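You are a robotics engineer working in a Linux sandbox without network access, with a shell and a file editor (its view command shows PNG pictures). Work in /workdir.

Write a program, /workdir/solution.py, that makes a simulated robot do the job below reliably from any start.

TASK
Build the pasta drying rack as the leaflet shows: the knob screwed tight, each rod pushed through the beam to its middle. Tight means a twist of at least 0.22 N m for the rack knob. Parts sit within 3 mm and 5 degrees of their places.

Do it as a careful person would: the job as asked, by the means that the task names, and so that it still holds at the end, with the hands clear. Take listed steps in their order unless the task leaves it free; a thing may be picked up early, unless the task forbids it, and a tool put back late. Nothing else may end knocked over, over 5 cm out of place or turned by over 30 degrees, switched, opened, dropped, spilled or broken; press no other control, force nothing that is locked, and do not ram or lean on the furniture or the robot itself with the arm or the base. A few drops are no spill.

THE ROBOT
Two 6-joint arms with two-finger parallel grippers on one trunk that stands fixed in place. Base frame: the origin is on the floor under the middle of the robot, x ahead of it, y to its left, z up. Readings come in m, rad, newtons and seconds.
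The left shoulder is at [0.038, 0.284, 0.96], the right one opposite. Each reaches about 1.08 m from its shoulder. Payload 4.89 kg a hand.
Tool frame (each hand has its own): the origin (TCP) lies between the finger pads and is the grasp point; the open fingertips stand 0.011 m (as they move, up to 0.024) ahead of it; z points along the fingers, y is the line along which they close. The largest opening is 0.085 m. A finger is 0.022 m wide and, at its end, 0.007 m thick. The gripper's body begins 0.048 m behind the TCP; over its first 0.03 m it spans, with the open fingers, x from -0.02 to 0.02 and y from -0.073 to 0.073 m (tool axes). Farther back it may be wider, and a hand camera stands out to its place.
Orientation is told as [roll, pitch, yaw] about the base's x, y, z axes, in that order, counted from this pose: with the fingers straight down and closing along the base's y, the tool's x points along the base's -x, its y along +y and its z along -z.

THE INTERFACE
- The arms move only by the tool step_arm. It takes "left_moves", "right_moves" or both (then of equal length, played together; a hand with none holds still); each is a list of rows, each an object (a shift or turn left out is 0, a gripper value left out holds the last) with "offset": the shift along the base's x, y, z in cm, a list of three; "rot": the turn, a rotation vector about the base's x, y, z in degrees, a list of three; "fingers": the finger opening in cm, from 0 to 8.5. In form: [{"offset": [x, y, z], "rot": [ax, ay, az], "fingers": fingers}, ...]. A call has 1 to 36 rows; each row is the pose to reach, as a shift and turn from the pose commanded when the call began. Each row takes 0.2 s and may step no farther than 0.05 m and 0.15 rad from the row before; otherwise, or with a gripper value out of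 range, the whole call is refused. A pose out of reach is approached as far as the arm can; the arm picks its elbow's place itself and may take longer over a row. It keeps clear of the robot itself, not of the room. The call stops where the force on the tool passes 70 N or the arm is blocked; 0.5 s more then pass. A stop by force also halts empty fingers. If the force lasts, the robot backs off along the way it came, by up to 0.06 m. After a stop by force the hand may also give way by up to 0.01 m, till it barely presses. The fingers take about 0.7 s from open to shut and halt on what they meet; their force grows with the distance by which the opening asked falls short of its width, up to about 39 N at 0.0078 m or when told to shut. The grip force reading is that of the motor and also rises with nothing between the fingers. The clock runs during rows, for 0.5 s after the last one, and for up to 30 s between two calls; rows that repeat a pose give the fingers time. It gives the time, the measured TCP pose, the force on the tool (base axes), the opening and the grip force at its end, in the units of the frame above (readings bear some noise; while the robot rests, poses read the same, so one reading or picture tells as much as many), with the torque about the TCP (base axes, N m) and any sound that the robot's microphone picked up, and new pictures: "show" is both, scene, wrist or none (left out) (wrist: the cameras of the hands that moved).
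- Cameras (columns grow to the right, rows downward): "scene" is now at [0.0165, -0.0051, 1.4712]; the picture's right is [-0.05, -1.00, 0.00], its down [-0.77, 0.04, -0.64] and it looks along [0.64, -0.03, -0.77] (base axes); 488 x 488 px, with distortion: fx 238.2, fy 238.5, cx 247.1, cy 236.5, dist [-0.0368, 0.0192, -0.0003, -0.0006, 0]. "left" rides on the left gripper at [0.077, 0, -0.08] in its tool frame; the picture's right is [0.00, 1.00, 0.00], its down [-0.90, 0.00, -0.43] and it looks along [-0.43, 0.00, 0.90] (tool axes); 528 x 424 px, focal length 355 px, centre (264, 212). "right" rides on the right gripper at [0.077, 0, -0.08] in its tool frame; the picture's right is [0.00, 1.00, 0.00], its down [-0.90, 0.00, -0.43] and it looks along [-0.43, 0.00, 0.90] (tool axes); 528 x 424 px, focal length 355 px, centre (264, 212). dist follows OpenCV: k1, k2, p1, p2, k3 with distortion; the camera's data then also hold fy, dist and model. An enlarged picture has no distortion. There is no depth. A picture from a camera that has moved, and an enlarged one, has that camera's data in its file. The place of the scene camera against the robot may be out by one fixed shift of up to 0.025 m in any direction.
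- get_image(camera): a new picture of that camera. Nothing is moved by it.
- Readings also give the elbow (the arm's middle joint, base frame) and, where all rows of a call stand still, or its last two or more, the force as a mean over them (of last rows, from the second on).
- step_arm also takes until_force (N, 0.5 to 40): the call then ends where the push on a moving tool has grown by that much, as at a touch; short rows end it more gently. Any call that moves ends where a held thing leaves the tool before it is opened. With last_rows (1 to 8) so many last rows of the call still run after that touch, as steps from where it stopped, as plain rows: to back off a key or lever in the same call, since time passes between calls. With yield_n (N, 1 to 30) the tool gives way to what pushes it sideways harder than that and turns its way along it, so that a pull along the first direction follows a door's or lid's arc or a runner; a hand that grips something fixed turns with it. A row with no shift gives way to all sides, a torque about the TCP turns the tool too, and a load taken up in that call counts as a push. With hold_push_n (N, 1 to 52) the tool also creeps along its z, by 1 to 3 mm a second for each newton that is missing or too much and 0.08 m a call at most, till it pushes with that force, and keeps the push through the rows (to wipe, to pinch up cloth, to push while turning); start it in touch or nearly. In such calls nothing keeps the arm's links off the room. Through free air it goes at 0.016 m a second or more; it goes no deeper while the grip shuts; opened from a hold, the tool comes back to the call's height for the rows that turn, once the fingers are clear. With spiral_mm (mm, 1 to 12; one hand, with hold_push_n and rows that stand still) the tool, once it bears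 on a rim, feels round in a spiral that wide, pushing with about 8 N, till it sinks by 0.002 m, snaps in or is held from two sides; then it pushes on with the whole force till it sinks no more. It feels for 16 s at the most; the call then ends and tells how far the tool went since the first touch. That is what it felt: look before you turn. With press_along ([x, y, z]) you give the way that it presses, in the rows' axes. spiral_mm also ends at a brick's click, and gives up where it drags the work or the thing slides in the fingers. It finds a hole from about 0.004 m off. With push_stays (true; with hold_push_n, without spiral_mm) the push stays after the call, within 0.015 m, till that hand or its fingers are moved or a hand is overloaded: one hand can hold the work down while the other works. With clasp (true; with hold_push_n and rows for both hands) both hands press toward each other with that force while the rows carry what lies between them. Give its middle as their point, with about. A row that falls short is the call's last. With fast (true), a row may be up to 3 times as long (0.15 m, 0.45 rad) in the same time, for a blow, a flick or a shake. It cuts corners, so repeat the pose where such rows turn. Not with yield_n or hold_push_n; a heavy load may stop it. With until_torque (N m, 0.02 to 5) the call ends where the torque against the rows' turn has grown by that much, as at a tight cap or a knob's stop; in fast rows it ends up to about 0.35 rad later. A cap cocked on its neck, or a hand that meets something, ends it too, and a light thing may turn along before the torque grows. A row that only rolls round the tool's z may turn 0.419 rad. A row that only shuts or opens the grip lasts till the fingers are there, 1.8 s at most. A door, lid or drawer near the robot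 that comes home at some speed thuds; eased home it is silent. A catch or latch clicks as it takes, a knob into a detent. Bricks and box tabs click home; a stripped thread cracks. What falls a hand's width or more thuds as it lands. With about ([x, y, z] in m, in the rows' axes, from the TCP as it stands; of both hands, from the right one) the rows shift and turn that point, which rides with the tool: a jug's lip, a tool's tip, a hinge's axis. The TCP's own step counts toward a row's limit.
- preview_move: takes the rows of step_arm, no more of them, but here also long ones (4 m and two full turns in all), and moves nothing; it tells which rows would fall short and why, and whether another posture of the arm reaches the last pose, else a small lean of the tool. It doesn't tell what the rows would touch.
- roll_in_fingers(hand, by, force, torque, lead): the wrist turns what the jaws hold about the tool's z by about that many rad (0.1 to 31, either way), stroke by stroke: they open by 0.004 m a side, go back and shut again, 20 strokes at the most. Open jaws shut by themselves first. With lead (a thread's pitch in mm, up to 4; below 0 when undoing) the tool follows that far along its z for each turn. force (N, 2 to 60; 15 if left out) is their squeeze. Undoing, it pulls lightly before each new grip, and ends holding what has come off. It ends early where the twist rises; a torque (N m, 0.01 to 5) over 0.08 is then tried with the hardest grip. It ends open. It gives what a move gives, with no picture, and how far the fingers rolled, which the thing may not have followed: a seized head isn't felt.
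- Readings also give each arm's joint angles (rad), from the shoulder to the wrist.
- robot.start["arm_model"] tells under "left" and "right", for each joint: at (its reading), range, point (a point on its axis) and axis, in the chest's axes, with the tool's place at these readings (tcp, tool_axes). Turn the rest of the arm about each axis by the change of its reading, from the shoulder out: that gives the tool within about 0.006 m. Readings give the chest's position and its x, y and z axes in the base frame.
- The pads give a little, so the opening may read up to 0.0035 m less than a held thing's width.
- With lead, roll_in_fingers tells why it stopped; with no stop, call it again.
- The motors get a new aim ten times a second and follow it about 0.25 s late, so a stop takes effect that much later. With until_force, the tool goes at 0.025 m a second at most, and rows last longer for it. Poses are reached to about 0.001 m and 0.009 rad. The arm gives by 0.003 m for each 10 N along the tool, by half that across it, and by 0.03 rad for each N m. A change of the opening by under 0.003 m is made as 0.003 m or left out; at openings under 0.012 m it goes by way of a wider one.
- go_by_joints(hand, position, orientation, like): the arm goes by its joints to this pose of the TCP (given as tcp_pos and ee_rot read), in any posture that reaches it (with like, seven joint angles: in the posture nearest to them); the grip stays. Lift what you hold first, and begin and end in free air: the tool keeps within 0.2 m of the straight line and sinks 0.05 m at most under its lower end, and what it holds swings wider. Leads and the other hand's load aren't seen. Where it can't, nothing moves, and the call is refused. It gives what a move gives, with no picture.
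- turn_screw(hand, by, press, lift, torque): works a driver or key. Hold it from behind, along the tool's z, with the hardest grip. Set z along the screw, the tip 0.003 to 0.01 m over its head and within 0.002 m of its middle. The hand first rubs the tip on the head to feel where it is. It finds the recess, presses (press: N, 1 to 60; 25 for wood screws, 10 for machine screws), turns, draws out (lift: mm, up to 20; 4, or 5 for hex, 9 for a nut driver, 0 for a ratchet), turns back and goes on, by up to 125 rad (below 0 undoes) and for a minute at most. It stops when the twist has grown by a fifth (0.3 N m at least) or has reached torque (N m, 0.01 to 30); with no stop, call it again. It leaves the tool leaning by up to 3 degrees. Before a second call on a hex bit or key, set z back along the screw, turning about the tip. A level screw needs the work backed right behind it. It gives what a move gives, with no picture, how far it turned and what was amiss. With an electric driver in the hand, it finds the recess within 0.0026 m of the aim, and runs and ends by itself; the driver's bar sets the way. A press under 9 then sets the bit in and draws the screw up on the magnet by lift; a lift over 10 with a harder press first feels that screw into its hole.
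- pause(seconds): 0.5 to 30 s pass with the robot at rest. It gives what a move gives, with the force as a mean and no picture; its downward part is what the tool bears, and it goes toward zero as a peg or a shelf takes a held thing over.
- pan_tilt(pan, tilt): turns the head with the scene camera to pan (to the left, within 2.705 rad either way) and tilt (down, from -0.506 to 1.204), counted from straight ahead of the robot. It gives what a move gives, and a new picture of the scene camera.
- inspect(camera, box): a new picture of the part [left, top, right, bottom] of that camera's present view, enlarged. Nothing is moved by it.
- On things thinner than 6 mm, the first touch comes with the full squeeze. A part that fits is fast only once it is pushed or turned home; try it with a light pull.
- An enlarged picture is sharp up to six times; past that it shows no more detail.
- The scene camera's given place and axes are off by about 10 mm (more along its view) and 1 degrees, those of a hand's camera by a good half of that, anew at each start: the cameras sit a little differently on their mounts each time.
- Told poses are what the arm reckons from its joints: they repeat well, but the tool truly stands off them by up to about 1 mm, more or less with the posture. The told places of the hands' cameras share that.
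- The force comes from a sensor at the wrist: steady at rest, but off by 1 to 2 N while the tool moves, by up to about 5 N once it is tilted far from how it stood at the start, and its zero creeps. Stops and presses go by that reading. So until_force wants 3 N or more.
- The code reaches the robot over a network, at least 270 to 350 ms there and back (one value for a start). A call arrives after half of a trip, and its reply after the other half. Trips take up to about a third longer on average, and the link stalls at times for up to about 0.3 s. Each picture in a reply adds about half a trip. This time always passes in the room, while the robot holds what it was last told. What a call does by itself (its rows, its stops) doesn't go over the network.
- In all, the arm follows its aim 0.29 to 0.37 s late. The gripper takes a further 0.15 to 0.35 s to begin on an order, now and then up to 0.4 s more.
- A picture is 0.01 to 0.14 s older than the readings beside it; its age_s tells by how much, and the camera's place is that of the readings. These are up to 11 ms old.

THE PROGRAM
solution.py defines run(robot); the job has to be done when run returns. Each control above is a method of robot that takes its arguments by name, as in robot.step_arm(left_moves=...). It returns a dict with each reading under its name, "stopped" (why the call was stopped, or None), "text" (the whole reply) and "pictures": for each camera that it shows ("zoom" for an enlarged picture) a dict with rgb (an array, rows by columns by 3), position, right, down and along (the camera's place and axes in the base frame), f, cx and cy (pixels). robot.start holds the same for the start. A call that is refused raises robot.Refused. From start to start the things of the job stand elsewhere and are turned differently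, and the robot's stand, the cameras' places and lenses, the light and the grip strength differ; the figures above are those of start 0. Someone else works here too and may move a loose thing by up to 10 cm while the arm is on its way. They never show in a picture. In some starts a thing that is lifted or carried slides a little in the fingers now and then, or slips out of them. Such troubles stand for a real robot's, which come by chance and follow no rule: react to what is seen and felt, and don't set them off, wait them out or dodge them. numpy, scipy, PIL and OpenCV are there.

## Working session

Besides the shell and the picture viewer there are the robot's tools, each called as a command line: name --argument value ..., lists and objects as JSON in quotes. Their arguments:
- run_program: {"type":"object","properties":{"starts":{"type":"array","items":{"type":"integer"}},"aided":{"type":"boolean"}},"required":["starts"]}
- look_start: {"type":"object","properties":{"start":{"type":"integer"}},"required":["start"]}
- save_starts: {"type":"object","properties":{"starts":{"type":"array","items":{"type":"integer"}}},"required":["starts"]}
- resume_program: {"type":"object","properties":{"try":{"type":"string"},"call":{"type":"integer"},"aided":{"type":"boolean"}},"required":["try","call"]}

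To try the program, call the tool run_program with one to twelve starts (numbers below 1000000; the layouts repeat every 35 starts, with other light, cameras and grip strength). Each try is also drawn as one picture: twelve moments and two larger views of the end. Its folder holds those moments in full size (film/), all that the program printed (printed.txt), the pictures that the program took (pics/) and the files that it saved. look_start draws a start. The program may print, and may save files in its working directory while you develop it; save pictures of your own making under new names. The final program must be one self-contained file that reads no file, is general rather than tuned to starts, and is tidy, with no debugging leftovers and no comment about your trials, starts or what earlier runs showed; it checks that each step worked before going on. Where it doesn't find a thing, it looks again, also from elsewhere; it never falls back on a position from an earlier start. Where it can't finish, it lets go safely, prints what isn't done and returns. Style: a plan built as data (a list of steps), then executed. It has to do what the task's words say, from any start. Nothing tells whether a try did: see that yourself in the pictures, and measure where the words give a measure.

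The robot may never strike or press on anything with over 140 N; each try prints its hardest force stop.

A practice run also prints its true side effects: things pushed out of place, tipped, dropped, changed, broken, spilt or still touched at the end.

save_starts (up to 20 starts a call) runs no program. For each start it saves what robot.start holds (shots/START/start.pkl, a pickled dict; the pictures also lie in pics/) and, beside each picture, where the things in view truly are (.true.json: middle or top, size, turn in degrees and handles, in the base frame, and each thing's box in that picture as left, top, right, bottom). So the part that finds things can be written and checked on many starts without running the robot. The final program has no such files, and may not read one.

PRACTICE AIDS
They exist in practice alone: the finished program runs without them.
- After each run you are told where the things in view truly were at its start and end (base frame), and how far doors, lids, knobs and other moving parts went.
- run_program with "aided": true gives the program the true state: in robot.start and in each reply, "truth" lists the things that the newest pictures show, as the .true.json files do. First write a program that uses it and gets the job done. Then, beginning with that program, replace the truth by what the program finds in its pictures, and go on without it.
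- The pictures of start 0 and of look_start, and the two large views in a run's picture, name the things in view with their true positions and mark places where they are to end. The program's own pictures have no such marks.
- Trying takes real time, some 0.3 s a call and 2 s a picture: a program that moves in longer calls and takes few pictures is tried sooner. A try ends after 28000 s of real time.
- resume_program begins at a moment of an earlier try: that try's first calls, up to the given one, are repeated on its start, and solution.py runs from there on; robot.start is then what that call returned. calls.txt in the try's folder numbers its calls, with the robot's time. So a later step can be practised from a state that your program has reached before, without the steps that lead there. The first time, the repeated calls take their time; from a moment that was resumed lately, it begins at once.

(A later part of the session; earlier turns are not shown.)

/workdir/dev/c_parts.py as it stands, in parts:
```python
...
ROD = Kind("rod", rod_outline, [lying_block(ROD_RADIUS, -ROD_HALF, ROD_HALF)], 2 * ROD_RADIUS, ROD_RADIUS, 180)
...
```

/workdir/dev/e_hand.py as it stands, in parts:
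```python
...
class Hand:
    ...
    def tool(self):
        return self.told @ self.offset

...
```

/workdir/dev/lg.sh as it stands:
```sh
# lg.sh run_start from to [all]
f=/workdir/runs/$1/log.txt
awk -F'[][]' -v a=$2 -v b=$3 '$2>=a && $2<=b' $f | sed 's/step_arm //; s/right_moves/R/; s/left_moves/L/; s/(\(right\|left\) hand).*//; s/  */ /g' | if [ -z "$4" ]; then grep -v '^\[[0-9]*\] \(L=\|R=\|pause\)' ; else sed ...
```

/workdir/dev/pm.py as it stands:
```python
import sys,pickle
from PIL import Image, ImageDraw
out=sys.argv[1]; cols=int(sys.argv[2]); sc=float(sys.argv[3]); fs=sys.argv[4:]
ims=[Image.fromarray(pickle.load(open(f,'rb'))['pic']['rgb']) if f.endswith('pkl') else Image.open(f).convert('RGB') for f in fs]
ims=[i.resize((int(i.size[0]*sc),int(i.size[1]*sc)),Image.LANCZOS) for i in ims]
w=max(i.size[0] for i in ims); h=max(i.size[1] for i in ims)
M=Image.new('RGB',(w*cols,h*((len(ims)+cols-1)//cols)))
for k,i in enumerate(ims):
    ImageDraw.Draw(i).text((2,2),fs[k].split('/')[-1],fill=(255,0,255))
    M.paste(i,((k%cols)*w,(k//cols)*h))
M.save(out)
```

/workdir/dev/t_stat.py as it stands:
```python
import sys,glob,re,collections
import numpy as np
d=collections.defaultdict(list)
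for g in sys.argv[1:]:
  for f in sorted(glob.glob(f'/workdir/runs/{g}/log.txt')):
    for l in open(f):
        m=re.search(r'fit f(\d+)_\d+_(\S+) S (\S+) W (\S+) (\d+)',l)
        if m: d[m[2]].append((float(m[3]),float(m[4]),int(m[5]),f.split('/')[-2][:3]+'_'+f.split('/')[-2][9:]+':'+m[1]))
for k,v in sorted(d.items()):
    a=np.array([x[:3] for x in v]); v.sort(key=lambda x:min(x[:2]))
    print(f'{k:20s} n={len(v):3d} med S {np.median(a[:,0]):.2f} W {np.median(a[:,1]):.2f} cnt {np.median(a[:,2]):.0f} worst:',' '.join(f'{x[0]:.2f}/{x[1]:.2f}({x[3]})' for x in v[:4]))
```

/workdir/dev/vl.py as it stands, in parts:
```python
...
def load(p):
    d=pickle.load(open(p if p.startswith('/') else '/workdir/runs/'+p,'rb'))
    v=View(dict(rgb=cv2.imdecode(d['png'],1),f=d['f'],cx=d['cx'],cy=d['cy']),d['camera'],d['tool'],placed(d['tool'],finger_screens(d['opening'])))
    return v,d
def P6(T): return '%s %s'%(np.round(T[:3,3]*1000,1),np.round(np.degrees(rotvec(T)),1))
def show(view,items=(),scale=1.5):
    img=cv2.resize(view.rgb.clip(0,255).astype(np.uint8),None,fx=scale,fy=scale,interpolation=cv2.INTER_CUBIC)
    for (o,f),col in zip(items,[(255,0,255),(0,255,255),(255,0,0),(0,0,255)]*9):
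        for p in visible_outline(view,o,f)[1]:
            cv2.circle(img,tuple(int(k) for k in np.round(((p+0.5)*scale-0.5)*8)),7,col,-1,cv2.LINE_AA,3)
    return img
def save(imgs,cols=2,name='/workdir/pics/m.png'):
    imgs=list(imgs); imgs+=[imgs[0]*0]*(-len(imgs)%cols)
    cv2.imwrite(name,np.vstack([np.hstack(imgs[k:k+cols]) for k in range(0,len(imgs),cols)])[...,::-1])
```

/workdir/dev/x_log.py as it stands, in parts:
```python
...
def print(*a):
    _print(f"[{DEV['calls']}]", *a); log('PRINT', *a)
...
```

run_program --starts '[1,4,5,6,8,9,11,16]' --aided true

```text
start 1: the program ran to its end; ended at 919 s after 311 calls; force stops 0; side effects: none; picture: runs/020_start1/film.png
truly, at the start (base frame, m): pasta rack base middle [0.904, -0.128, 0.758], turned 7.0 degrees; rack post middle [0.878, 0.055, 0.752], turned -88.0 degrees; rack beam middle [0.844, 0.122, 0.755], turned -5.0 degrees; spacer ring middle [0.763, 0.228, 0.744], turned -43.0 degrees; drying rod middle [0.808, -0.446, 0.757], turned 23.0 degrees; drying rod middle [0.845, -0.431, 0.757], turned 23.0 degrees; drying rod middle [0.882, -0.415, 0.757], turned 23.0 degrees; drying rod middle [0.919, -0.4, 0.757], turned 23.0 degrees; drying rod middle [0.956, -0.384, 0.757], turned 23.0 degrees; drying rod middle [0.993, -0.368, 0.757], turned 23.0 degrees; rack knob middle [0.862, 0.244, 0.753], turned -83.0 degrees; rod rest middle [0.901, -0.407, 0.748], turned -67.0 degrees
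truly, at the end (base frame, m): pasta rack base middle [0.805, 0.105, 0.758], turned 35.0 degrees; rack post middle [0.805, 0.105, 0.884], turned -146.0 degrees; rack beam middle [0.805, 0.104, 0.99], turned -56.0 degrees; spacer ring middle [0.806, 0.105, 1.009], turned -85.0 degrees; drying rod middle [0.808, -0.446, 0.757], turned 23.0 degrees; drying rod middle [0.845, -0.431, 0.757], turned 23.0 degrees; drying rod middle [0.882, -0.415, 0.757], turned 23.0 degrees; drying rod middle [0.919, -0.4, 0.757], turned 23.0 degrees; drying rod middle [0.956, -0.384, 0.757], turned 23.0 degrees; drying rod middle [0.993, -0.368, 0.757], turned 23.0 degrees; rack knob middle [0.805, 0.105, 1.027], turned -147.0 degrees
[94] set the base on the site: the base slipped out of the fingers
[229] push the first inner rod to its middle: the left arm doesn't reach there
[238] push the first inner rod to its middle: the left arm doesn't reach there
[246] push the first inner rod to its middle: the left arm doesn't reach there
[254] push the first inner rod to its middle: the left arm doesn't reach there
[262] push the first inner rod to its middle: the left arm doesn't reach there
[270] push the first inner rod to its middle: the left arm doesn't reach there
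[278] push the first inner rod to its middle: the left arm doesn't reach there
[286] push the first inner rod to its middle: the left arm doesn't reach there
[294] push the first inner rod to its middle: the left arm doesn't reach there
[302] push the first inner rod to its middle: the left arm doesn't reach there
[310] push the first inner rod to its middle: the left arm doesn't reach there
[311] Not done: push the first inner rod to its middle; push the second inner rod to its middle; push the first middle rod to its middle; push the second middle rod to its middle; push the first outer rod to its middle; push the second outer rod to its middle; check all rods; take the hands away

start 4: the program ran to its end; ended at 684 s after 252 calls; force stops 0; side effects: none; picture: runs/020_start4/film.png
truly, at the start (base frame, m): pasta rack base middle [0.8, -0.142, 0.758], turned -105.0 degrees; rack post middle [0.815, 0.015, 0.752], turned -95.0 degrees; rack beam middle [0.817, 0.106, 0.755], turned -165.0 degrees; spacer ring middle [0.775, 0.209, 0.744], turned 155.0 degrees; drying rod middle [0.698, -0.456, 0.757], turned 16.0 degrees; drying rod middle [0.736, -0.444, 0.757], turned 16.0 degrees; drying rod middle [0.775, -0.433, 0.757], turned 16.0 degrees; drying rod middle [0.813, -0.422, 0.757], turned 16.0 degrees; drying rod middle [0.852, -0.41, 0.757], turned 16.0 degrees; drying rod middle [0.89, -0.399, 0.757], turned 16.0 degrees; rack knob middle [0.911, 0.232, 0.753], turned 29.0 degrees; rod rest middle [0.795, -0.427, 0.748], turned -74.0 degrees
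truly, at the end (base frame, m): pasta rack base middle [0.76, 0.061, 0.758], turned -45.0 degrees; rack post middle [0.76, 0.061, 0.884], turned -135.0 degrees; rack beam middle [0.821, 0.162, 0.753], turned 139.0 degrees; spacer ring middle [0.86, 0.271, 0.744], turned 124.0 degrees; drying rod middle [0.698, -0.456, 0.757], turned 16.0 degrees; drying rod middle [0.736, -0.444, 0.757], turned 16.0 degrees; drying rod middle [0.775, -0.433, 0.757], turned 16.0 degrees; drying rod middle [0.813, -0.422, 0.757], turned 16.0 degrees; drying rod middle [0.852, -0.41, 0.757], turned 16.0 degrees; drying rod middle [0.89, -0.399, 0.757], turned 16.0 degrees; rack knob middle [0.911, 0.232, 0.753], turned 29.0 degrees
[129] lay the beam on the post: the beam slipped out of the fingers
[139] lay the beam on the post: the beam isn't where it lay
[149] lay the beam on the post: the beam isn't where it lay
[159] lay the beam on the post: the beam isn't where it lay
[169] lay the beam on the post: the beam isn't where it lay
[179] lay the beam on the post: the beam isn't where it lay
[189] lay the beam on the post: the beam isn't where it lay
[199] lay the beam on the post: the beam isn't where it lay
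[209] lay the beam on the post: the beam isn't where it lay
[219] lay the beam on the post: the beam isn't where it lay
[229] lay the beam on the post: the beam isn't where it lay
[251] find the parts: not to be found: beam
[252] Not done: lay the beam on the post; put the spacer ring on the stud; screw the knob on; tighten the knob; push the first inner rod to its middle; push the second inner rod to its middle; push the first middle rod to its middle; push the second middle rod to its middle; push the first outer rod to its middle; push the second outer rod to its middle; check all rods; take the hands away

start 5: the program ran to its end; ended at 1354 s after 491 calls; force stops 0; side effects: none; picture: runs/020_start5/film.png
truly, at the start (base frame, m): pasta rack base middle [0.9, -0.06, 0.758], turned -95.0 degrees; rack post middle [0.858, 0.1, 0.752], turned -90.0 degrees; rack beam middle [0.904, 0.292, 0.755], turned -97.0 degrees; spacer ring middle [0.666, 0.243, 0.744], turned 52.0 degrees; drying rod middle [0.73, -0.355, 0.757], turned -7.0 degrees; drying rod middle [0.77, -0.36, 0.757], turned -7.0 degrees; drying rod middle [0.81, -0.364, 0.757], turned -7.0 degrees; drying rod middle [0.849, -0.369, 0.757], turned -7.0 degrees; drying rod middle [0.889, -0.374, 0.757], turned -7.0 degrees; drying rod middle [0.929, -0.378, 0.757], turned -7.0 degrees; rack knob middle [0.723, -0.019, 0.753], turned 35.0 degrees; rod rest middle [0.83, -0.367, 0.748], turned -97.0 degrees
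truly, at the end (base frame, m): pasta rack base middle [0.764, 0.065, 0.758], turned -46.0 degrees; rack post middle [0.764, 0.065, 0.884], turned -137.0 degrees; rack beam middle [0.764, 0.065, 0.99], turned 132.0 degrees; drying rod middle [0.722, -0.351, 0.757], turned -7.0 degrees; drying rod middle [0.736, 0.094, 0.991], turned -48.0 degrees; drying rod middle [0.789, 0.034, 0.991], turned -48.0 degrees; drying rod middle [0.841, -0.366, 0.757], turned 173.0 degrees; drying rod middle [1.163, -0.627, 0.745], turned -41.0 degrees; drying rod middle [0.92, -0.377, 0.757], turned -7.0 degrees; rack knob middle [0.764, 0.065, 1.027], turned 11.0 degrees
[211] push the first inner rod to its middle: the rod isn't to be seen in the fingers
[293] push the first middle rod to its middle: the beam isn't where it was
[324] find the parts: not to be found: rod
[340] find the parts: not to be found: rod
[356] find the parts: not to be found: rod
[372] find the parts: not to be found: rod
[388] find the parts: not to be found: rod
[404] find the parts: not to be found: rod
[420] find the parts: not to be found: rod
[436] find the parts: not to be found: rod
[460] push the first middle rod to its middle: the beam isn't where it was
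[490] find the parts: not to be found: rod
[491] Not done: push the first middle rod to its middle; push the second middle rod to its middle; push the first outer rod to its middle; push the second outer rod to its middle; check all rods; take the hands away

start 6: the program ran to its end; ended at 1644 s after 565 calls; force stops 0; side effects: none; picture: runs/020_start6/film.png
truly, at the start (base frame, m): pasta rack base middle [0.85, -0.059, 0.758], turned 139.0 degrees; rack post middle [0.808, 0.145, 0.752], turned -85.0 degrees; rack beam middle [0.776, 0.201, 0.755], turned -2.0 degrees; spacer ring middle [0.955, 0.216, 0.744], turned -16.0 degrees; drying rod middle [0.867, -0.39, 0.757], turned 21.0 degrees; drying rod middle [0.905, -0.376, 0.757], turned 21.0 degrees; drying rod middle [0.942, -0.362, 0.757], turned 21.0 degrees; drying rod middle [0.98, -0.348, 0.757], turned 21.0 degrees; drying rod middle [1.017, -0.334, 0.757], turned 21.0 degrees; drying rod middle [1.055, -0.32, 0.757], turned 21.0 degrees; rack knob middle [0.815, 0.325, 0.753], turned 175.0 degrees
truly, at the end (base frame, m): pasta rack base middle [0.765, 0.062, 0.758], turned 134.0 degrees; rack post middle [0.765, 0.062, 0.884], turned -137.0 degrees; rack beam middle [0.765, 0.062, 0.99], turned -48.0 degrees; spacer ring middle [0.765, 0.062, 1.009], turned -34.0 degrees; drying rod middle [0.866, -0.391, 0.757], turned 21.0 degrees; drying rod middle [0.792, 0.032, 0.991], turned 131.0 degrees; drying rod middle [0.736, 0.09, 0.991], turned 131.0 degrees; drying rod middle [0.82, 0.004, 0.991], turned 131.0 degrees; drying rod middle [0.712, 0.122, 0.991], turned -49.0 degrees; drying rod middle [1.053, -0.32, 0.757], turned 21.0 degrees; rack knob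 middle [0.765, 0.062, 1.027], turned 152.0 degrees
[273] push the second middle rod to its middle: the beam isn't where it was
[328] push the first outer rod to its middle: the fingers met something on their way to the rod
[351] push the first outer rod to its middle: the fingers met something on their way to the rod
[374] push the first outer rod to its middle: the fingers met something on their way to the rod
[397] push the first outer rod to its middle: the fingers met something on their way to the rod
[420] push the first outer rod to its middle: the fingers met something on their way to the rod
[443] push the first outer rod to its middle: the fingers met something on their way to the rod
[466] push the first outer rod to its middle: the fingers met something on their way to the rod
[489] push the first outer rod to its middle: the fingers met something on their way to the rod
[512] push the first outer rod to its middle: the fingers met something on their way to the rod
[535] push the first outer rod to its middle: the fingers met something on their way to the rod
[558] push the first outer rod to its middle: the fingers met something on their way to the rod
[565] Not done: push the first outer rod to its middle; push the second outer rod to its middle; check all rods; take the hands away

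start 8: the program ran to its end; ended at 2010 s after 707 calls; force stops 0; side effects: none; picture: runs/020_start8/film.png
truly, at the start (base frame, m): pasta rack base middle [0.822, -0.031, 0.758], turned -83.0 degrees; rack post middle [0.885, 0.121, 0.752], turned -91.0 degrees; rack beam middle [0.795, 0.297, 0.755], turned 98.0 degrees; drying rod middle [0.71, -0.377, 0.757], turned 7.0 degrees; drying rod middle [0.749, -0.372, 0.757], turned 7.0 degrees; drying rod middle [0.789, -0.367, 0.757], turned 7.0 degrees; drying rod middle [0.829, -0.362, 0.757], turned 7.0 degrees; drying rod middle [0.868, -0.357, 0.757], turned 7.0 degrees; drying rod middle [0.908, -0.352, 0.757], turned 7.0 degrees; rack knob middle [0.715, 0.343, 0.753], turned 103.0 degrees
truly, at the end (base frame, m): pasta rack base middle [0.767, 0.066, 0.758], turned -45.0 degrees; rack post middle [0.767, 0.066, 0.884], turned -134.0 degrees; rack beam middle [0.767, 0.067, 0.99], turned 136.0 degrees; spacer ring middle [0.767, 0.066, 1.009], turned -44.0 degrees; drying rod middle [0.711, -0.377, 0.757], turned 7.0 degrees; drying rod middle [0.861, -0.267, 0.757], turned 30.0 degrees; drying rod middle [0.791, -0.368, 0.757], turned 7.0 degrees; drying rod middle [0.797, 0.04, 0.991], turned 136.0 degrees; drying rod middle [1.163, -0.637, 0.745], turned 141.0 degrees; drying rod middle [0.909, -0.352, 0.757], turned 7.0 degrees; rack knob middle [0.767, 0.066, 1.027], turned 66.0 degrees
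[225] push the first inner rod to its middle: the beam isn't where it was
[265] push the first inner rod to its middle: the beam isn't where it was
[305] push the first inner rod to its middle: the beam isn't where it was
[345] push the first inner rod to its middle: the beam isn't where it was
[385] push the first inner rod to its middle: the beam isn't where it was
[425] push the first inner rod to its middle: the beam isn't where it was
[465] push the first inner rod to its middle: the beam isn't where it was
[503] push the first inner rod to its middle: the rod isn't to be seen in the fingers
[565] push the second inner rod to its middle: the rod isn't where it lay
[605] push the second inner rod to its middle: the beam isn't where it was
[655] push the second inner rod to its middle: the beam isn't where it was
[701] push the second inner rod to its middle: the rod slipped out of the fingers
[707] Not done: push the second inner rod to its middle; push the first middle rod to its middle; push the second middle rod to its middle; push the first outer rod to its middle; push the second outer rod to its middle; check all rods; take the hands away

start 9: the program ran to its end; ended at 994 s after 371 calls; force stops 0; side effects: none; picture: runs/020_start9/film.png
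truly, at the start (base frame, m): pasta rack base middle [0.778, -0.047, 0.758], turned 70.0 degrees; rack post middle [0.832, 0.109, 0.752], turned -93.0 degrees; rack beam middle [0.837, 0.164, 0.755], turned 0.0 degrees; spacer ring middle [0.907, 0.36, 0.744], turned 21.0 degrees; drying rod middle [0.693, -0.322, 0.757], turned 4.0 degrees; drying rod middle [0.733, -0.319, 0.757], turned 4.0 degrees; drying rod middle [0.773, -0.317, 0.757], turned 4.0 degrees; drying rod middle [0.813, -0.314, 0.757], turned 4.0 degrees; drying rod middle [0.853, -0.312, 0.757], turned 4.0 degrees; drying rod middle [0.893, -0.309, 0.757], turned 4.0 degrees; rack knob middle [0.76, 0.335, 0.753], turned -28.0 degrees; rod rest middle [0.793, -0.315, 0.748], turned -86.0 degrees
truly, at the end (base frame, m): pasta rack base middle [0.761, 0.062, 0.758], turned 45.0 degrees; rack post middle [0.761, 0.062, 0.884], turned -135.0 degrees; rack beam middle [0.761, 0.063, 0.99], turned -46.0 degrees; spacer ring middle [0.761, 0.063, 1.009], turned 6.0 degrees; drying rod middle [0.844, -0.023, 0.991], turned -47.0 degrees; drying rod middle [0.705, 0.121, 0.991], turned -46.0 degrees; drying rod middle [0.818, 0.006, 0.991], turned 135.0 degrees; drying rod middle [0.734, 0.093, 0.991], turned 135.0 degrees; drying rod middle [0.789, 0.034, 0.991], turned 134.0 degrees; drying rod middle [0.678, 0.15, 0.991], turned 135.0 degrees; rack knob middle [0.761, 0.063, 1.027], turned -65.0 degrees
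[294] push the second outer rod to its middle: the fingers met something on their way to the rod
[371] The rack is built.

start 11: the program ran to its end; ended at 1519 s after 558 calls; force stops 0; side effects: none; picture: runs/020_start11/film.png
truly, at the start (base frame, m): pasta rack base middle [0.789, -0.003, 0.758], turned 63.0 degrees; rack post middle [0.841, 0.158, 0.752], turned -90.0 degrees; rack beam middle [0.844, 0.229, 0.755], turned 172.0 degrees; spacer ring middle [1.005, 0.045, 0.744], turned -158.0 degrees; drying rod middle [0.792, -0.296, 0.757], turned -6.0 degrees; drying rod middle [0.832, -0.3, 0.757], turned -6.0 degrees; drying rod middle [0.872, -0.304, 0.757], turned -6.0 degrees; drying rod middle [0.911, -0.308, 0.757], turned -6.0 degrees; drying rod middle [0.951, -0.312, 0.757], turned -6.0 degrees; drying rod middle [0.991, -0.316, 0.757], turned -6.0 degrees; rack knob middle [0.775, 0.348, 0.753], turned -53.0 degrees
truly, at the end (base frame, m): pasta rack base middle [0.761, 0.06, 0.758], turned 45.0 degrees; rack post middle [0.761, 0.06, 0.884], turned -136.0 degrees; rack beam middle [0.762, 0.06, 0.99], turned 133.0 degrees; drying rod middle [0.844, -0.027, 0.991], turned -47.0 degrees; drying rod middle [0.818, 0.002, 0.991], turned -46.0 degrees; drying rod middle [0.735, 0.089, 0.991], turned -47.0 degrees; drying rod middle [0.789, 0.031, 0.991], turned -48.0 degrees; drying rod middle [0.708, 0.119, 0.991], turned -48.0 degrees; drying rod middle [0.679, 0.148, 0.991], turned 133.0 degrees; rack knob middle [0.761, 0.06, 1.027], turned -92.0 degrees
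[269] push the first outer rod to its middle: the fingers met something on their way to the rod
[292] push the first outer rod to its middle: the fingers met something on their way to the rod
[315] push the first outer rod to its middle: the fingers met something on their way to the rod
[338] push the first outer rod to its middle: the fingers met something on their way to the rod
[361] push the first outer rod to its middle: the fingers met something on their way to the rod
[384] push the first outer rod to its middle: the fingers met something on their way to the rod
[430] push the second outer rod to its middle: the fingers met something on their way to the rod
[453] push the second outer rod to its middle: the fingers met something on their way to the rod
[476] push the second outer rod to its middle: the fingers met something on their way to the rod
[499] push the second outer rod to its middle: the fingers met something on their way to the rod
[558] The rack is built.

start 16: the program ran to its end; ended at 1959 s after 750 calls; force stops 0; side effects: none; picture: runs/020_start16/film.png
truly, at the start (base frame, m): pasta rack base middle [0.856, 0.065, 0.758], turned -3.0 degrees; rack post middle [0.905, 0.223, 0.752], turned -90.0 degrees; rack beam middle [0.85, 0.294, 0.755], turned -7.0 degrees; spacer ring middle [1.036, 0.398, 0.744], turned -57.0 degrees; drying rod middle [0.816, -0.291, 0.757], turned 28.0 degrees; drying rod middle [0.852, -0.272, 0.757], turned 28.0 degrees; drying rod middle [0.887, -0.253, 0.757], turned 28.0 degrees; drying rod middle [0.922, -0.235, 0.757], turned 28.0 degrees; drying rod middle [0.958, -0.216, 0.757], turned 28.0 degrees; drying rod middle [0.993, -0.197, 0.757], turned 28.0 degrees; rack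 knob middle [0.714, 0.097, 0.753], turned -27.0 degrees; rod rest middle [0.905, -0.244, 0.748], turned -62.0 degrees
truly, at the end (base frame, m): pasta rack base middle [0.824, 0.155, 0.758], turned -46.0 degrees; rack post middle [0.824, 0.155, 0.884], turned -137.0 degrees; rack beam middle [0.825, 0.155, 0.99], turned -48.0 degrees; drying rod middle [0.817, -0.291, 0.757], turned 28.0 degrees; drying rod middle [0.85, 0.124, 0.991], turned 130.0 degrees; drying rod middle [0.8, 0.186, 0.991], turned 131.0 degrees; drying rod middle [0.877, 0.094, 0.991], turned 131.0 degrees; drying rod middle [0.96, -0.214, 0.761], turned 83.0 degrees; drying rod middle [0.993, -0.197, 0.757], turned 28.0 degrees; rack knob middle [0.824, 0.155, 1.027], turned -69.0 degrees
[235] push the first inner rod to its middle: the beam isn't where it was
[273] push the first inner rod to its middle: the beam isn't where it was
[312] push the first inner rod to its middle: the beam isn't where it was
[351] push the first inner rod to its middle: the beam isn't where it was
[389] push the first inner rod to its middle: the beam isn't where it was
[468] push the first middle rod to its middle: the beam isn't where it was
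[508] push the first middle rod to its middle: the beam isn't where it was
[548] push the first middle rod to its middle: the beam isn't where it was
[609] push the second middle rod to its middle: the beam isn't where it was
[650] push the second middle rod to its middle: the rod isn't to be seen in the fingers
[691] push the second middle rod to its middle: the beam isn't where it was
[734] push the second middle rod to its middle: the beam isn't where it was
[750] Not done: push the second middle rod to its middle; push the first outer rod to its middle; push the second outer rod to its middle; check all rods; take the hands away
```

```bash
cd /workdir/dev; W=230 sh lg.sh 020_start1 222 231 all; echo; W=260 sh lg.sh 020_start6 322 329 all; grep -h stock ../runs/020_start{6,9,11}/log.txt | cut -c1-250 | awk 'NR%6==1'; python t_stat.py '020_*' | cut -c1-200
```

```text
[222] L=3 hold_push_n=15 t 660.8 at [0.8051 0.1042 1.0402] F [ 0.6 0. 14.8] o 0.0337 37.1 
[222] TRUE rack knob [0.805, 0.104, 1.027] -142.0 0
[223] L=3 hold_push_n=15 t 662.4 at [0.8054 0.1041 1.0402] F [ 0.3 0.1 14.8] o 0.0337 36.8 
[223] TRUE rack knob [0.805, 0.104, 1.027] -146.0 0
[224] L=3 hold_push_n=15 t 664.0 at [0.8055 0.1041 1.04 ] F [ 0.2 0.1 14.5] o 0.0337 36.7 
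[225] L=3 hold_push_n=15 t 665.5 at [0.8056 0.1041 1.04 ] F [ 0. -0.3 14.5] o 0.0337 36.9 
[226] L=3 hold_push_n=15 t 667.3 at [0.8055 0.104 1.0399] F [ 0.2 0.1 14.8] o 0.0337 36.8 
[227] L=3 hold_push_n=1 t 668.9 at [0.8058 0.1038 1.0399] F [0.7 0. 1. ] o 0.0337 36.9 
[227] TRUE rack post [0.805, 0.104, 0.884] -146.0 0
[228] L=1 t 670.7 at [0.8053 0.1038 1.0385] F [ 0.3 -0.2 -0.8] o 0.0504 0.1 
[229] L=4 t 672.5 at [0.8052 0.1039 1.0981] F [ 0.1 -0.1 -1.2] o 0.0504 0.0 
[229] STEP push the first inner rod to its middle t 672.5
[229] PRINT push the first inner rod to its middle: the left arm doesn't reach there
[229] STEP free the hands t 672.5
[230] L=1 t 673.8 at [0.8051 0.104 1.0979] F [ 0.2 -0.1 -1.1] o 0.0504 0.1 
[230] STEP find the parts t 673.8
[231] L=22 t 679.2 at [0.4991 0.5517 1.0983] F [ 0.4 -0.2 -1. ] o 0.0851 0.0 

[322] R=4 t 963.5 at [0.6576 0.0727 1.0582] F [-0.3 0.1 -1.1] o 0.0276 0.1 
[323] R=4 t 965.3 at [0.6468 0.0632 1.1133] F [-0.6 0.5 -0.6] o 0.0848 0.1 
[324] fit f324_245_find_beam_beam S 0.97 W 0.96 232 moved mm [-0.4 0.3 -1. ] deg [ 0.2 -0. -0.2] at [0.7652 0.0632 0.9725] -47.6
[324] fit f324_246_rod_offsets_rod S 0.97 W 0.97 150 moved mm [0.4 0.1 0. ] deg [ 0. 0.2 -0.2] at [0.7114 0.1225 0.9898] 42.3
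[324] STEP push the first outer rod to its middle t 965.3
[324] take rod right cost 2.2 opening 0.028 spin mm [0. 0. 0.] deg [ -0. -31.3 177.3] goal False
[325] R=25 t 971.9 at [ 0.8635 -0.3047 0.8349] F [-1.7 -0.1 0.1] o 0.0848 0.1 
[326] fit f326_247_locate_rod S 0.96 W 0.93 189 moved mm [-0.6 -0.7 0.5] deg [-0. -0. -0.] at [ 0.8656 -0.3906 0.7559] 110.5
[327] R=3 t 974.6 at [ 0.8581 -0.3274 0.7971] F [-1.1 -0.1 -0.1] o 0.0284 0.0 
[328] R=4 until_force=6 t 977.1 at [ 0.8534 -0.343 0.7711] F [-0.9 -0.6 0.4] o 0.0284 0.0 stopped in row 3 
[328] PRINT push the first outer rod to its middle: the fingers met something on their way to the rod
[328] STEP free the hands t 977.1
[329] R=7 t 979.5 at [ 0.8614 -0.3147 0.8176] F [-1.3 -0.8 -0.4] o 0.0284 0.1 
[27] stock top 0.7385 missing [] base [ 0.85  -0.06   0.738] 48; rod rest [ 0.956 -0.355  0.738] 110; beam [0.776 0.201 0.738] -1; post [0.671 0.133 0.75 ] 4; rod [ 0.979 -0.348  0.755] 110; rod [ 0.942 -0.362  0.755] 110; rod [ 0.904 -0.376  0.755] 
[433] stock top 0.7384 missing [] rod rest [ 0.954 -0.355  0.738] 110; rod [ 1.053 -0.32   0.755] 110; rod [ 0.865 -0.39   0.755] 110;
[27] stock top 0.7386 missing [] base [ 0.78  -0.047  0.739] 70; rod rest [ 0.79  -0.313  0.739] 93; beam [0.838 0.166 0.739] 0; post [0.695 0.118 0.751] -2; rod [ 0.812 -0.311  0.756] 93; rod [ 0.772 -0.314  0.756] 93; rod [ 0.852 -0.309  0.756] 93;
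[351] stock top 0.7397 missing [] rod rest [ 0.887 -0.307  0.74 ] 84; rod [ 0.99  -0.317  0.757] 84; rod [ 0.79  -0.297  0.757] 84;
[512] stock top 0.7397 missing [] rod rest [ 0.886 -0.306  0.74 ] 84; rod [ 0.989 -0.316  0.757] 84;
aim_at_socket_base   n=  9 med S 0.87 W 0.71 cnt 244 worst: 0.85/0.45(020_5:099) 0.84/0.49(020_5:090) 0.87/0.60(020_6:091) 0.86/0.65(020_8:106)
dropped_home_beam    n=  2 med S 0.18 W 0.17 cnt 177 worst: 0.17/0.18(020_4:239) 0.19/0.17(020_4:251)
find_beam_beam       n=174 med S 0.96 W 0.96 cnt 134 worst: 0.00/0.00(020_16:235) 0.00/0.00(020_16:273) 0.00/0.00(020_16:312) 0.00/0.00(020_16:351)
locate_base          n= 25 med S 0.99 W 0.99 cnt 237 worst: 0.93/0.90(020_1:117) 0.94/0.92(020_5:075) 0.93/0.92(020_6:075) 0.93/0.95(020_1:088)
locate_beam          n= 24 med S 1.00 W 1.00 cnt 182 worst: 0.60/0.20(020_4:139) 0.61/0.20(020_4:149) 0.61/0.20(020_4:159) 0.61/0.20(020_4:189)
locate_knob          n= 10 med S 0.96 W 0.95 cnt 100 worst: 0.90/0.85(020_16:144) 0.89/0.86(020_5:048) 0.93/0.89(020_5:150) 0.92/0.91(020_9:132)
locate_post          n= 17 med S 0.99 W 0.99 cnt 292 worst: 0.81/0.88(020_5:035) 0.85/0.91(020_16:044) 0.86/0.91(020_4:046) 0.87/0.92(020_8:048)
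locate_rod           n= 74 med S 0.98 W 0.97 cnt 193 worst: 0.27/0.24(020_8:565) 0.90/0.88(020_5:283) 0.96/0.92(020_5:451) 0.96/0.93(020_6:326)
locate_spacer        n= 11 med S 0.81 W 0.75 cnt 97 worst: 0.74/0.63(020_5:130) 0.71/0.66(020_11:111) 0.73/0.68(020_9:110) 0.77/0.73(020_8:135)
rod_offsets_rod      n= 50 med S 0.94 W 0.92 cnt 152 worst: 0.71/0.44(020_11:542) 0.84/0.61(020_9:348) 0.90/0.62(020_16:457) 0.89/0.72(020_9:267)
sight_crown          n= 21 med S 0.79 W 0.79 cnt 372 worst: 0.74/0.67(020_11:141) 0.78/0.68(020_8:166) 0.74/0.69(020_5:161) 0.74/0.71(020_1:196)
sight_knob           n=  9 med S 0.89 W 0.86 cnt 236 worst: 0.63/0.62(020_5:178) 0.81/0.77(020_9:159) 0.86/0.83(020_16:172) 0.89/0.86(020_6:161)
sought_moved         n=1091 med S 0.54 W 0.49 cnt 103 worst: 0.00/0.00(020_5:121) 0.00/0.00(020_5:121) 0.00/0.00(020_5:125) 0.00/0.00(020_5:125)
```

```bash
cd /workdir/dev; W=200 sh lg.sh 020_start16 228 250 all | grep -v "TRUE rack\|TRUE spacer"; python pm.py /workdir/pics/m.png 3 0.55 ../runs/020_start16/f235_*  ../runs/020_start9/f2[0-9]*find_beam*_beam.jpg 2>&1 | tail -1;  ls ../runs/020_start16/f235_*; python pm.py /workdir/pics/m.png 3 0.55 $(ls ../runs/020_start16/f235_* | tail -2) $(ls ../runs/020_start9/f2[0-2]*find_beam*_beam.jpg | head -4)
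```

```text
[228] R=4 until_force=6 t 625.4 at [ 0.8297 -0.2301 0.7676] F [-0.5 -0.6 1.3] o 0.0281 0.0 
[229] R=1 t 626.9 at [ 0.8297 -0.2301 0.7676] F [-0.5 -0.6 1.1] o 0.0096 35.4 
[230] R=7 t 629.2 at [ 0.8299 -0.2304 0.8275] F [-0.3 -0.4 0.4] o 0.0096 35.4 
[230] TRUE drying rod [0.852, -0.272, 0.817] 28.0 90
[231] fit f231_040_sought_moved S 0.95 W 0.87 145 moved mm [-0.1 -0. -0.6] deg [ 0. 0. -0.] 
[232] R=23 t 635.3 at [0.7825 0.0607 1.1113] F [ 0. 1.3 -0.9] o 0.0096 35.8 
[232] TRUE drying rod [0.817, 0.093, 1.102] 127.0 89
[233] fit f233_041_sought_moved S 0.93 W 0.98 145 moved mm [-0. 0. 0.1] deg [ 0. -0.1 0. ] 
[233] fit f233_042_find_beam_beam S 1.00 W 1.00 356 moved mm [-1.6 0.8 -0.4] deg [-0.4 0.1 0.3] at [0.8195 0.1523 0.9746] -46.4
[234] R=16 t 639.9 at [ 0.7102 -0.0082 0.992 ] F [-0.4 1.5 -1.1] o 0.0096 35.8 
[234] TRUE drying rod [0.744, 0.025, 0.982] 130.0 90
[235] fit f235_043_sought_moved S 0.90 W 0.85 223 moved mm [-0. 0. 0.] deg [-0. -0. -0.] 
[235] fit f235_044_find_beam_beam S 0.00 W 0.00 3 moved mm [-0. 0. 0.] deg [ 0. -0. 0.] at [0.8195 0.1523 0.9746] -46.4
[235] PRINT push the first inner rod to its middle: the beam isn't where it was
[235] STEP free the hands t 639.9
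[236] R=1 t 641.6 at [ 0.7102 -0.0082 0.992 ] F [-0.6 1.3 -1. ] o 0.0096 36.3 
[237] R=3 t 643.1 at [ 0.6975 -0.0199 0.9915] F [-0.1 1.7 -1.1] o 0.0096 36.1 
[237] TRUE drying rod [0.732, 0.013, 0.982] 130.0 89
[238] fit f238_045_sought_moved S 0.98 W 0.98 145 moved mm [-0. -0. 0.] deg [0. 0. 0.] 
[239] R=23 t 649.8 at [ 0.8294 -0.2308 0.8169] F [-0.6 -0.1 0.7] o 0.0096 35.5 
[239] TRUE drying rod [0.852, -0.273, 0.806] 29.0 90
[240] fit f240_046_sought_moved S 0.97 W 0.93 145 moved mm [ 0.1 -0. -0.1] deg [-0. 0.1 -0. ] 
[241] R=2 until_force=6 t 652.7 at [ 0.8298 -0.2301 0.7781] F [-0.7 -0.5 0.9] o 0.0096 35.5 
[241] TRUE drying rod [0.852, -0.272, 0.768] 27.0 90
[242] R=12 until_force=4 t 655.3 at [ 0.8299 -0.2304 0.7676] F [-0.6 -0.7 1.9] o 0.0096 35.6 stopped in row 9 
[243] R=1 t 656.8 at [ 0.8299 -0.2304 0.7676] F [-0.5 -0.6 1.6] o 0.0244 0.0 
[244] R=3 t 658.3 at [ 0.8178 -0.2074 0.8218] F [-0.5 -0.8 0.6] o 0.0244 0.1 
[245] L=1 t 660.0 at [0.8205 0.1506 0.8792] F [-5.1 -1.5 1. ] o 0.0608 0.1 
[246] L=4 t 661.8 at [0.7802 0.193 0.8897] F [-4.9 -2.1 1. ] o 0.0608 0.0 
[247] L=1 t 662.9 at [0.7803 0.1939 0.8897] F [-4.6 -2. 0.8] o 0.0608 0.2 
[247] STEP find the parts t 662.9
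[248] L=26 t 669.3 at [0.498 0.5485 1.0995] F [0.2 0.3 0.2] o 0.0853 0.0 
[249] L=2 t 670.6 at [0.4983 0.5485 1.0993] F [0.3 0.3 0. ] o 0.0853 0.0 
[250] R=14 t 674.3 at [ 0.7599 -0.3301 1.139 ] F [ 0.8 -0.2 -0.2] o 0.0853 0.1 
../runs/020_start16/f235_043_sought_moved.jpg
../runs/020_start16/f235_044_find_beam_beam.jpg
```

View /workdir/pics/m.png

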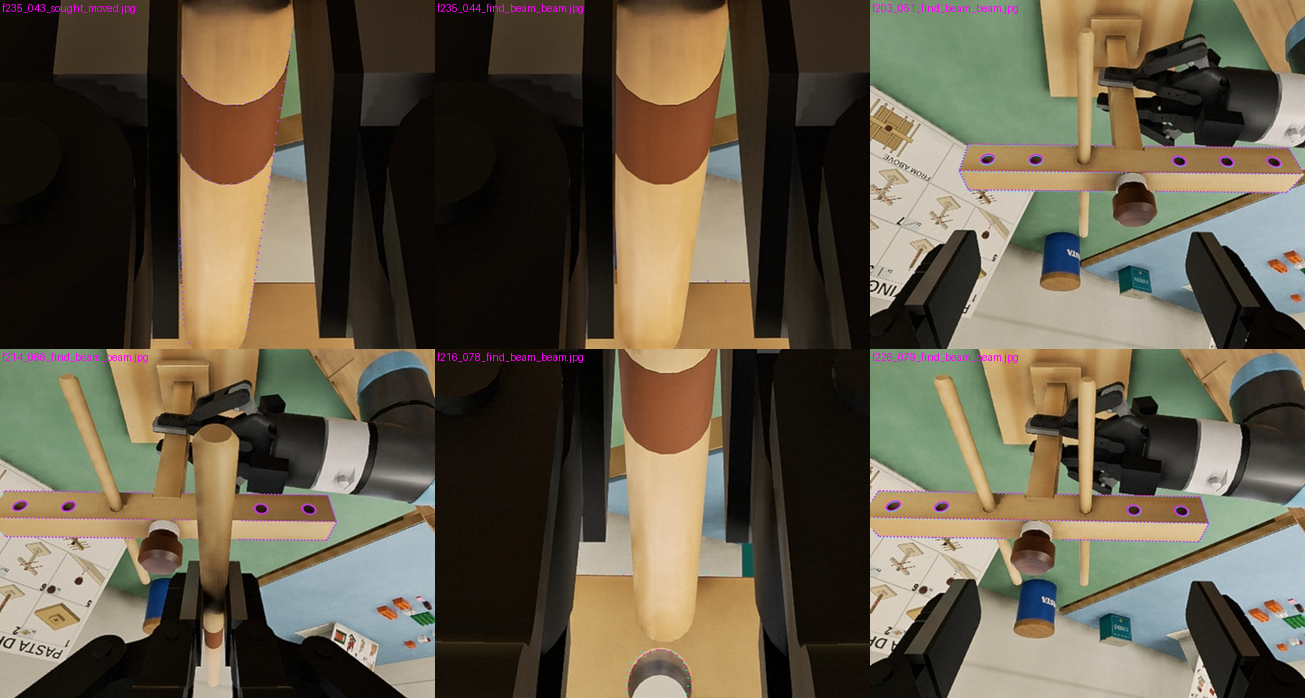

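```bash
cd /workdir/dev; W=170 sh lg.sh 020_start5 207 222 all | grep -v "TRUE rack\|TRUE spacer" | awk '!/sought/ || c++%4==0'; echo ...; W=170 sh lg.sh 020_start5 286 304 all | grep -v "TRUE rack\|TRUE spacer"| awk '!/sought/ || c++%4==0'
```

```text
[207] R=1 t 622.5 at [ 0.8829 -0.422 0.7685] F [ 0.4 -0.4 0.3] o 0.0096 37.8 
[208] R=6 t 624.6 at [ 0.8823 -0.4221 0.8288] F [ 0.3 -0.3 -0.6] o 0.0099 37.9 
[208] TRUE drying rod [0.888, -0.376, 0.799] -75.0 64
[209] fit f209_088_sought_moved S 0.26 W 0.32 157 moved mm [ -1.5 0.2 -11.9] deg [-0. 2.5 -0.1] 
[209] fit f209_092_sought_moved S 0.44 W 0.34 64 moved mm [-15.8 -0.4 -0.6] deg [-0. 12. -0.1] 
[209] fit f209_096_sought_moved S 0.48 W 0.25 62 moved mm [2.1 0. 1.5] deg [-0. 5.9 -0.5] 
[210] R=23 t 634.6 at [ 0.7164 -0.0329 1.1097] F [0.2 0. 1.2] o 0.0099 37.5 
[210] TRUE drying rod [0.754, 0.005, 1.108] -22.0 94
[211] fit f211_100_sought_moved S 0.27 W 0.39 85 moved mm [ 5.1 -0.6 -11.5] deg [ 1.3 -12.1 0.1] 
[211] fit f211_104_sought_moved S 0.26 W 0.23 132 moved mm [ 8.5 -0.3 15.6] deg [-0.4 -4.1 -0.2] 
[211] fit f211_108_sought_moved S 0.31 W 0.17 92 moved mm [11.9 -0.5 1.6] deg [ 0. -10.4 -0. ] 
[211] PRINT push the first inner rod to its middle: the rod isn't to be seen in the fingers
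[211] STEP free the hands t 634.6
[212] R=1 t 640.3 at [ 0.7163 -0.0329 1.1097] F [0.1 0.2 1.2] o 0.0099 38.0 
[212] TRUE pasta rack base [0.761, 0.063, 0.758] -45.0 0
[213] fit f213_112_sought_moved S 0.30 W 0.20 79 moved mm [-8.3 0.1 -5.2] deg [ 0. -16.8 0. ] 
[213] fit f213_116_sought_moved S 0.32 W 0.22 55 moved mm [-10.9 0.5 6.4] deg [-0. 7.8 -0. ] 
[213] fit f213_120_sought_moved S 0.46 W 0.21 35 moved mm [ 1. 1.3 -1.1] deg [-0. 0.6 -0. ] 
[214] R=15 t 648.7 at [ 0.8498 -0.4114 1.1096] F [-0.4 0.5 0.8] o 0.0099 38.0 
[214] TRUE drying rod [0.889, -0.373, 1.107] -24.0 94
[215] R=26 until_force=4 t 654.8 at [ 0.8499 -0.4118 0.9801] F [-0.5 0.4 1.4] o 0.0099 38.1 
[215] TRUE drying rod [0.889, -0.373, 0.978] -24.0 94
[216] R=26 until_force=4 t 660.9 at [ 0.8501 -0.4109 0.8511] F [-0.4 0.5 1.3] o 0.0099 38.0 
[216] TRUE drying rod [0.889, -0.372, 0.849] -24.0 94
[217] R=21 until_force=4 t 665.0 at [ 0.8501 -0.4113 0.7792] F [-0.1 0.2 1.8] o 0.0099 37.6 stopped in row 17 
[217] TRUE drying rod [0.849, -0.369, 0.757] 173.0 90
[217] TRUE drying rod [0.889, -0.373, 0.777] -24.0 94
[218] R=1 t 666.5 at [ 0.8501 -0.4113 0.7795] F [0.2 0.1 2.2] o 0.0237 0.0 
[218] TRUE drying rod [0.725, -0.352, 0.757] -7.0 90
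[218] TRUE drying rod [0.764, -0.357, 0.757] -7.0 90
[218] TRUE drying rod [0.804, -0.361, 0.757] -7.0 90
[218] TRUE drying rod [0.843, -0.366, 0.757] 173.0 90
[218] TRUE drying rod [0.885, -0.37, 0.767] -46.0 90
[218] TRUE drying rod [0.923, -0.376, 0.757] -7.0 90
[218] TRUE rod rest [0.824, -0.364, 0.748] -97.0 0
[219] R=4 t 668.2 at [ 0.8146 -0.4455 0.8133] F [0. 0.7 1. ] o 0.0237 0.0 
[219] TRUE drying rod [0.723, -0.352, 0.757] -7.0 90
[220] L=1 t 669.6 at [0.7597 0.0642 0.88 ] F [-0.9 0.6 -1. ] o 0.0608 0.1 
[221] L=4 t 671.3 at [0.7189 0.1072 0.8911] F [-1.1 0.3 -1. ] o 0.0608 0.1 
[222] L=1 t 672.4 at [0.7191 0.1072 0.8911] F [-0.9 0.2 -0.8] o 0.0608 0.1 
[222] STEP find the parts t 672.4
...
[286] R=1 t 847.9 at [ 0.847 -0.3215 0.7677] F [0. 1. 1.1] o 0.0096 37.9 
[287] R=7 t 850.2 at [ 0.8464 -0.3217 0.8272] F [0.2 0.2 0.2] o 0.0096 37.9 
[287] TRUE drying rod [0.841, -0.367, 0.817] 173.0 90
[287] TRUE drying rod [1.0, -0.48, 0.745] -42.0 90
[288] TRUE drying rod [1.025, -0.503, 0.745] -42.0 90
[288] fit f288_179_sought_moved S 0.90 W 0.69 178 moved mm [-0. 0.1 -0.7] deg [-0.1 0.2 -0.1] 
[288] fit f288_183_sought_moved S 0.41 W 0.35 69 moved mm [-15.5 0.1 -3.5] deg [-0. 13.9 -0.1] 
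[288] fit f288_187_sought_moved S 0.24 W 0.23 50 moved mm [-12.9 0.1 -9.4] deg [ 0.1 12.1 0.2] 
[289] R=26 t 861.3 at [ 0.7688 -0.0733 1.1307] F [0.4 0. 1.2] o 0.0096 37.7 
[289] TRUE drying rod [0.808, -0.046, 1.122] -34.0 88
[289] TRUE drying rod [1.163, -0.627, 0.745] -41.0 90
[290] R=4 t 863.0 at [ 0.752 -0.0564 1.1106] F [0.2 0.1 0.4] o 0.0096 38.1 
[290] TRUE drying rod [0.787, -0.024, 1.101] -40.0 89
[291] fit f291_191_find_beam_beam S 0.95 W 0.93 224 moved mm [-0. -1.1 0.6] deg [-0.1 -0. -0.1] at [0.7618 0.0625 0.9745] -47.7
[292] R=16 t 867.6 at [ 0.6755 -0.1242 0.9909] F [ 0.1 -0.2 0.6] o 0.0096 37.9 
[292] TRUE drying rod [0.71, -0.091, 0.981] -42.0 89
[293] fit f293_192_sought_moved S 0.86 W 0.75 282 moved mm [-0. 0. -0.] deg [-0. -0. -0.] 
[293] fit f293_196_sought_moved S 0.38 W 0.28 132 moved mm [-3.9 -0.1 13.2] deg [ 0.1 11. 1. ] 
[293] fit f293_200_sought_moved S 0.33 W 0.38 80 moved mm [5. 0.1 2.2] deg [ 0. 12.9 0.2] 
[293] fit f293_203_find_beam_beam S 0.00 W 0.00 5 moved mm [ 0. 0. -0.] deg [-0. -0. 0.] at [0.7618 0.0625 0.9745] -47.7
[293] PRINT push the first middle rod to its middle: the beam isn't where it was
[293] STEP free the hands t 867.6
[294] R=1 t 874.6 at [ 0.6755 -0.1242 0.9909] F [ 0.2 -0.1 0.6] o 0.0096 37.6 
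[295] R=3 t 876.1 at [ 0.662 -0.1358 0.9911] F [0.8 0.5 0.5] o 0.0096 37.9 
[295] TRUE drying rod [0.697, -0.103, 0.981] -44.0 89
[297] R=26 t 883.3 at [ 0.8544 -0.2979 0.8913] F [0. 0.2 0.9] o 0.0096 38.2 
[297] TRUE drying rod [0.861, -0.341, 0.874] 135.0 99
[298] R=5 t 885.2 at [ 0.8462 -0.3208 0.8174] F [0.3 0.2 0.4] o 0.0096 38.0 
[298] TRUE drying rod [0.841, -0.366, 0.807] 173.0 90
[299] fit f299_205_sought_moved S 0.87 W 0.64 177 moved mm [ 0.1 0.1 -0.1] deg [-0. 0.1 0. ] 
[299] fit f299_209_sought_moved S 0.42 W 0.37 70 moved mm [-15.2 0.1 -3. ] deg [ 0. 13.8 0.1] 
[299] fit f299_213_sought_moved S 0.31 W 0.12 64 moved mm [ -4.6 -0. -10.6] deg [0. 2.8 0. ] 
[300] R=2 until_force=6 t 892.3 at [ 0.8466 -0.322 0.7793] F [0.5 0.3 0.9] o 0.0096 37.9 
[300] TRUE drying rod [0.841, -0.367, 0.769] 173.0 90
[301] R=12 until_force=4 t 894.8 at [ 0.8464 -0.3221 0.7678] F [ 0.4 -0.4 1. ] o 0.0096 37.4 stopped in row 8 
[301] TRUE drying rod [0.841, -0.367, 0.757] 173.0 90
[301] let go rod mm [-233.8 -411.9 -230.8] deg [ -0.6 0.3 -139.6]
[302] R=1 t 896.3 at [ 0.8464 -0.3221 0.7678] F [ 0.5 -0.2 0.6] o 0.0243 0.0 
[303] R=4 t 898.0 at [ 0.8498 -0.2967 0.8223] F [0.2 0.2 0.1] o 0.0243 0.0 
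[304] L=1 t 899.6 at [0.7609 0.0658 0.8802] F [-0.7 0.4 -1.2] o 0.0608 0.0 
```

```bash
cd /workdir/dev; export OMP_NUM_THREADS=1 OPENBLAS_NUM_THREADS=1; W=200 sh lg.sh 020_start5 202 207 all;  python - <<'E'
from vl import *
ims=[]
for p in ['020_start5/v209.pkl','020_start5/v211.pkl','020_start8/v503.pkl','020_start16/v650.pkl']:
    v,d=load(p); print(p,P6(d['grip']),d['opening'],[ (t['centre'],t['yaw'],t['tilt']) for t in d['truth'] if 'rod' in t['name'] and t['centre'][2]>0.77], P6(v.tool))
    ims.append(show(v,[(ROD.outline,v.tool@d['grip'])],1.2))
save(ims)
E
```

```text
[202] L=1 t 611.3 at [0.7594 0.0632 0.8799] F [-3.5 -0.6 -1.4] o 0.024 38.2 
[202] TRUE rack beam [0.762, 0.063, 0.99] 133.0 1
[202] TRUE spacer ring [0.762, 0.063, 1.009] 36.0 1
[202] TRUE rack knob [0.762, 0.063, 1.027] 12.0 1
[202] take rod right cost 1.5 opening 0.028 spin mm [0. 0. 0.] deg [0. 0. 0.] goal False
[203] R=18 t 615.8 at [ 0.8785 -0.4542 0.8396] F [0.2 0.1 0.1] o 0.0851 0.1 
[203] TRUE rack post [0.761, 0.063, 0.885] -136.0 0
[203] TRUE clay plant pot [1.29, -0.56, 0.81] -78.0 0
[204] fit f204_087_locate_rod S 0.98 W 0.95 198 moved mm [-1.6 -1.1 1.6] deg [-0. -0.2 0.1] at [ 0.8885 -0.3747 0.7572] 83.2
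[205] R=3 t 618.4 at [ 0.8807 -0.4374 0.8009] F [ 0.2 -0.4 0.4] o 0.028 0.1 
[206] R=4 until_force=6 t 621.1 at [ 0.8826 -0.4229 0.7694] F [ 0.4 -0.6 0.5] o 0.028 0.1 
[207] R=1 t 622.5 at [ 0.8829 -0.422 0.7685] F [ 0.4 -0.4 0.3] o 0.0096 37.8 
020_start5/v209.pkl [-37.9   0.   30.1] [  -0. -155.   -0.] 0.0099 [([0.888, -0.376, 0.799], -75.0, 64)] [ 882.7 -421.7  828.6] [-106.1  119.    23.7]
020_start5/v211.pkl [-22.6  -0.4  48.9] [   0.3 -125.3   -0.1] 0.0099 [([0.754, 0.005, 1.108], -22.0, 94)] [ 716.   -32.5 1109.1] [-46.9 117.2  25.1]
020_start8/v503.pkl [-44.3  -0.9  27. ] [   0.6 -144.2    0. ] 0.0099 [([0.766, 0.01, 1.082], 175.0, 99)] [ 731.1  -26.5 1098.5] [-56.8 134.1  18.9]
020_start16/v650.pkl [-34.9  -0.   37.7] [  -0.1 -144.7    0. ] 0.0096 [([0.851, 0.124, 0.991], 134.0, 90), ([0.8, 0.186, 0.992], 134.0, 90), ([0.878, 0.095, 0.991], 134.0, 90), ([0.739, 0.186, 1.101], 145.0, 92)] [ 701.3  151.7 1111. ] [-52.7 136.3  16.5]
```

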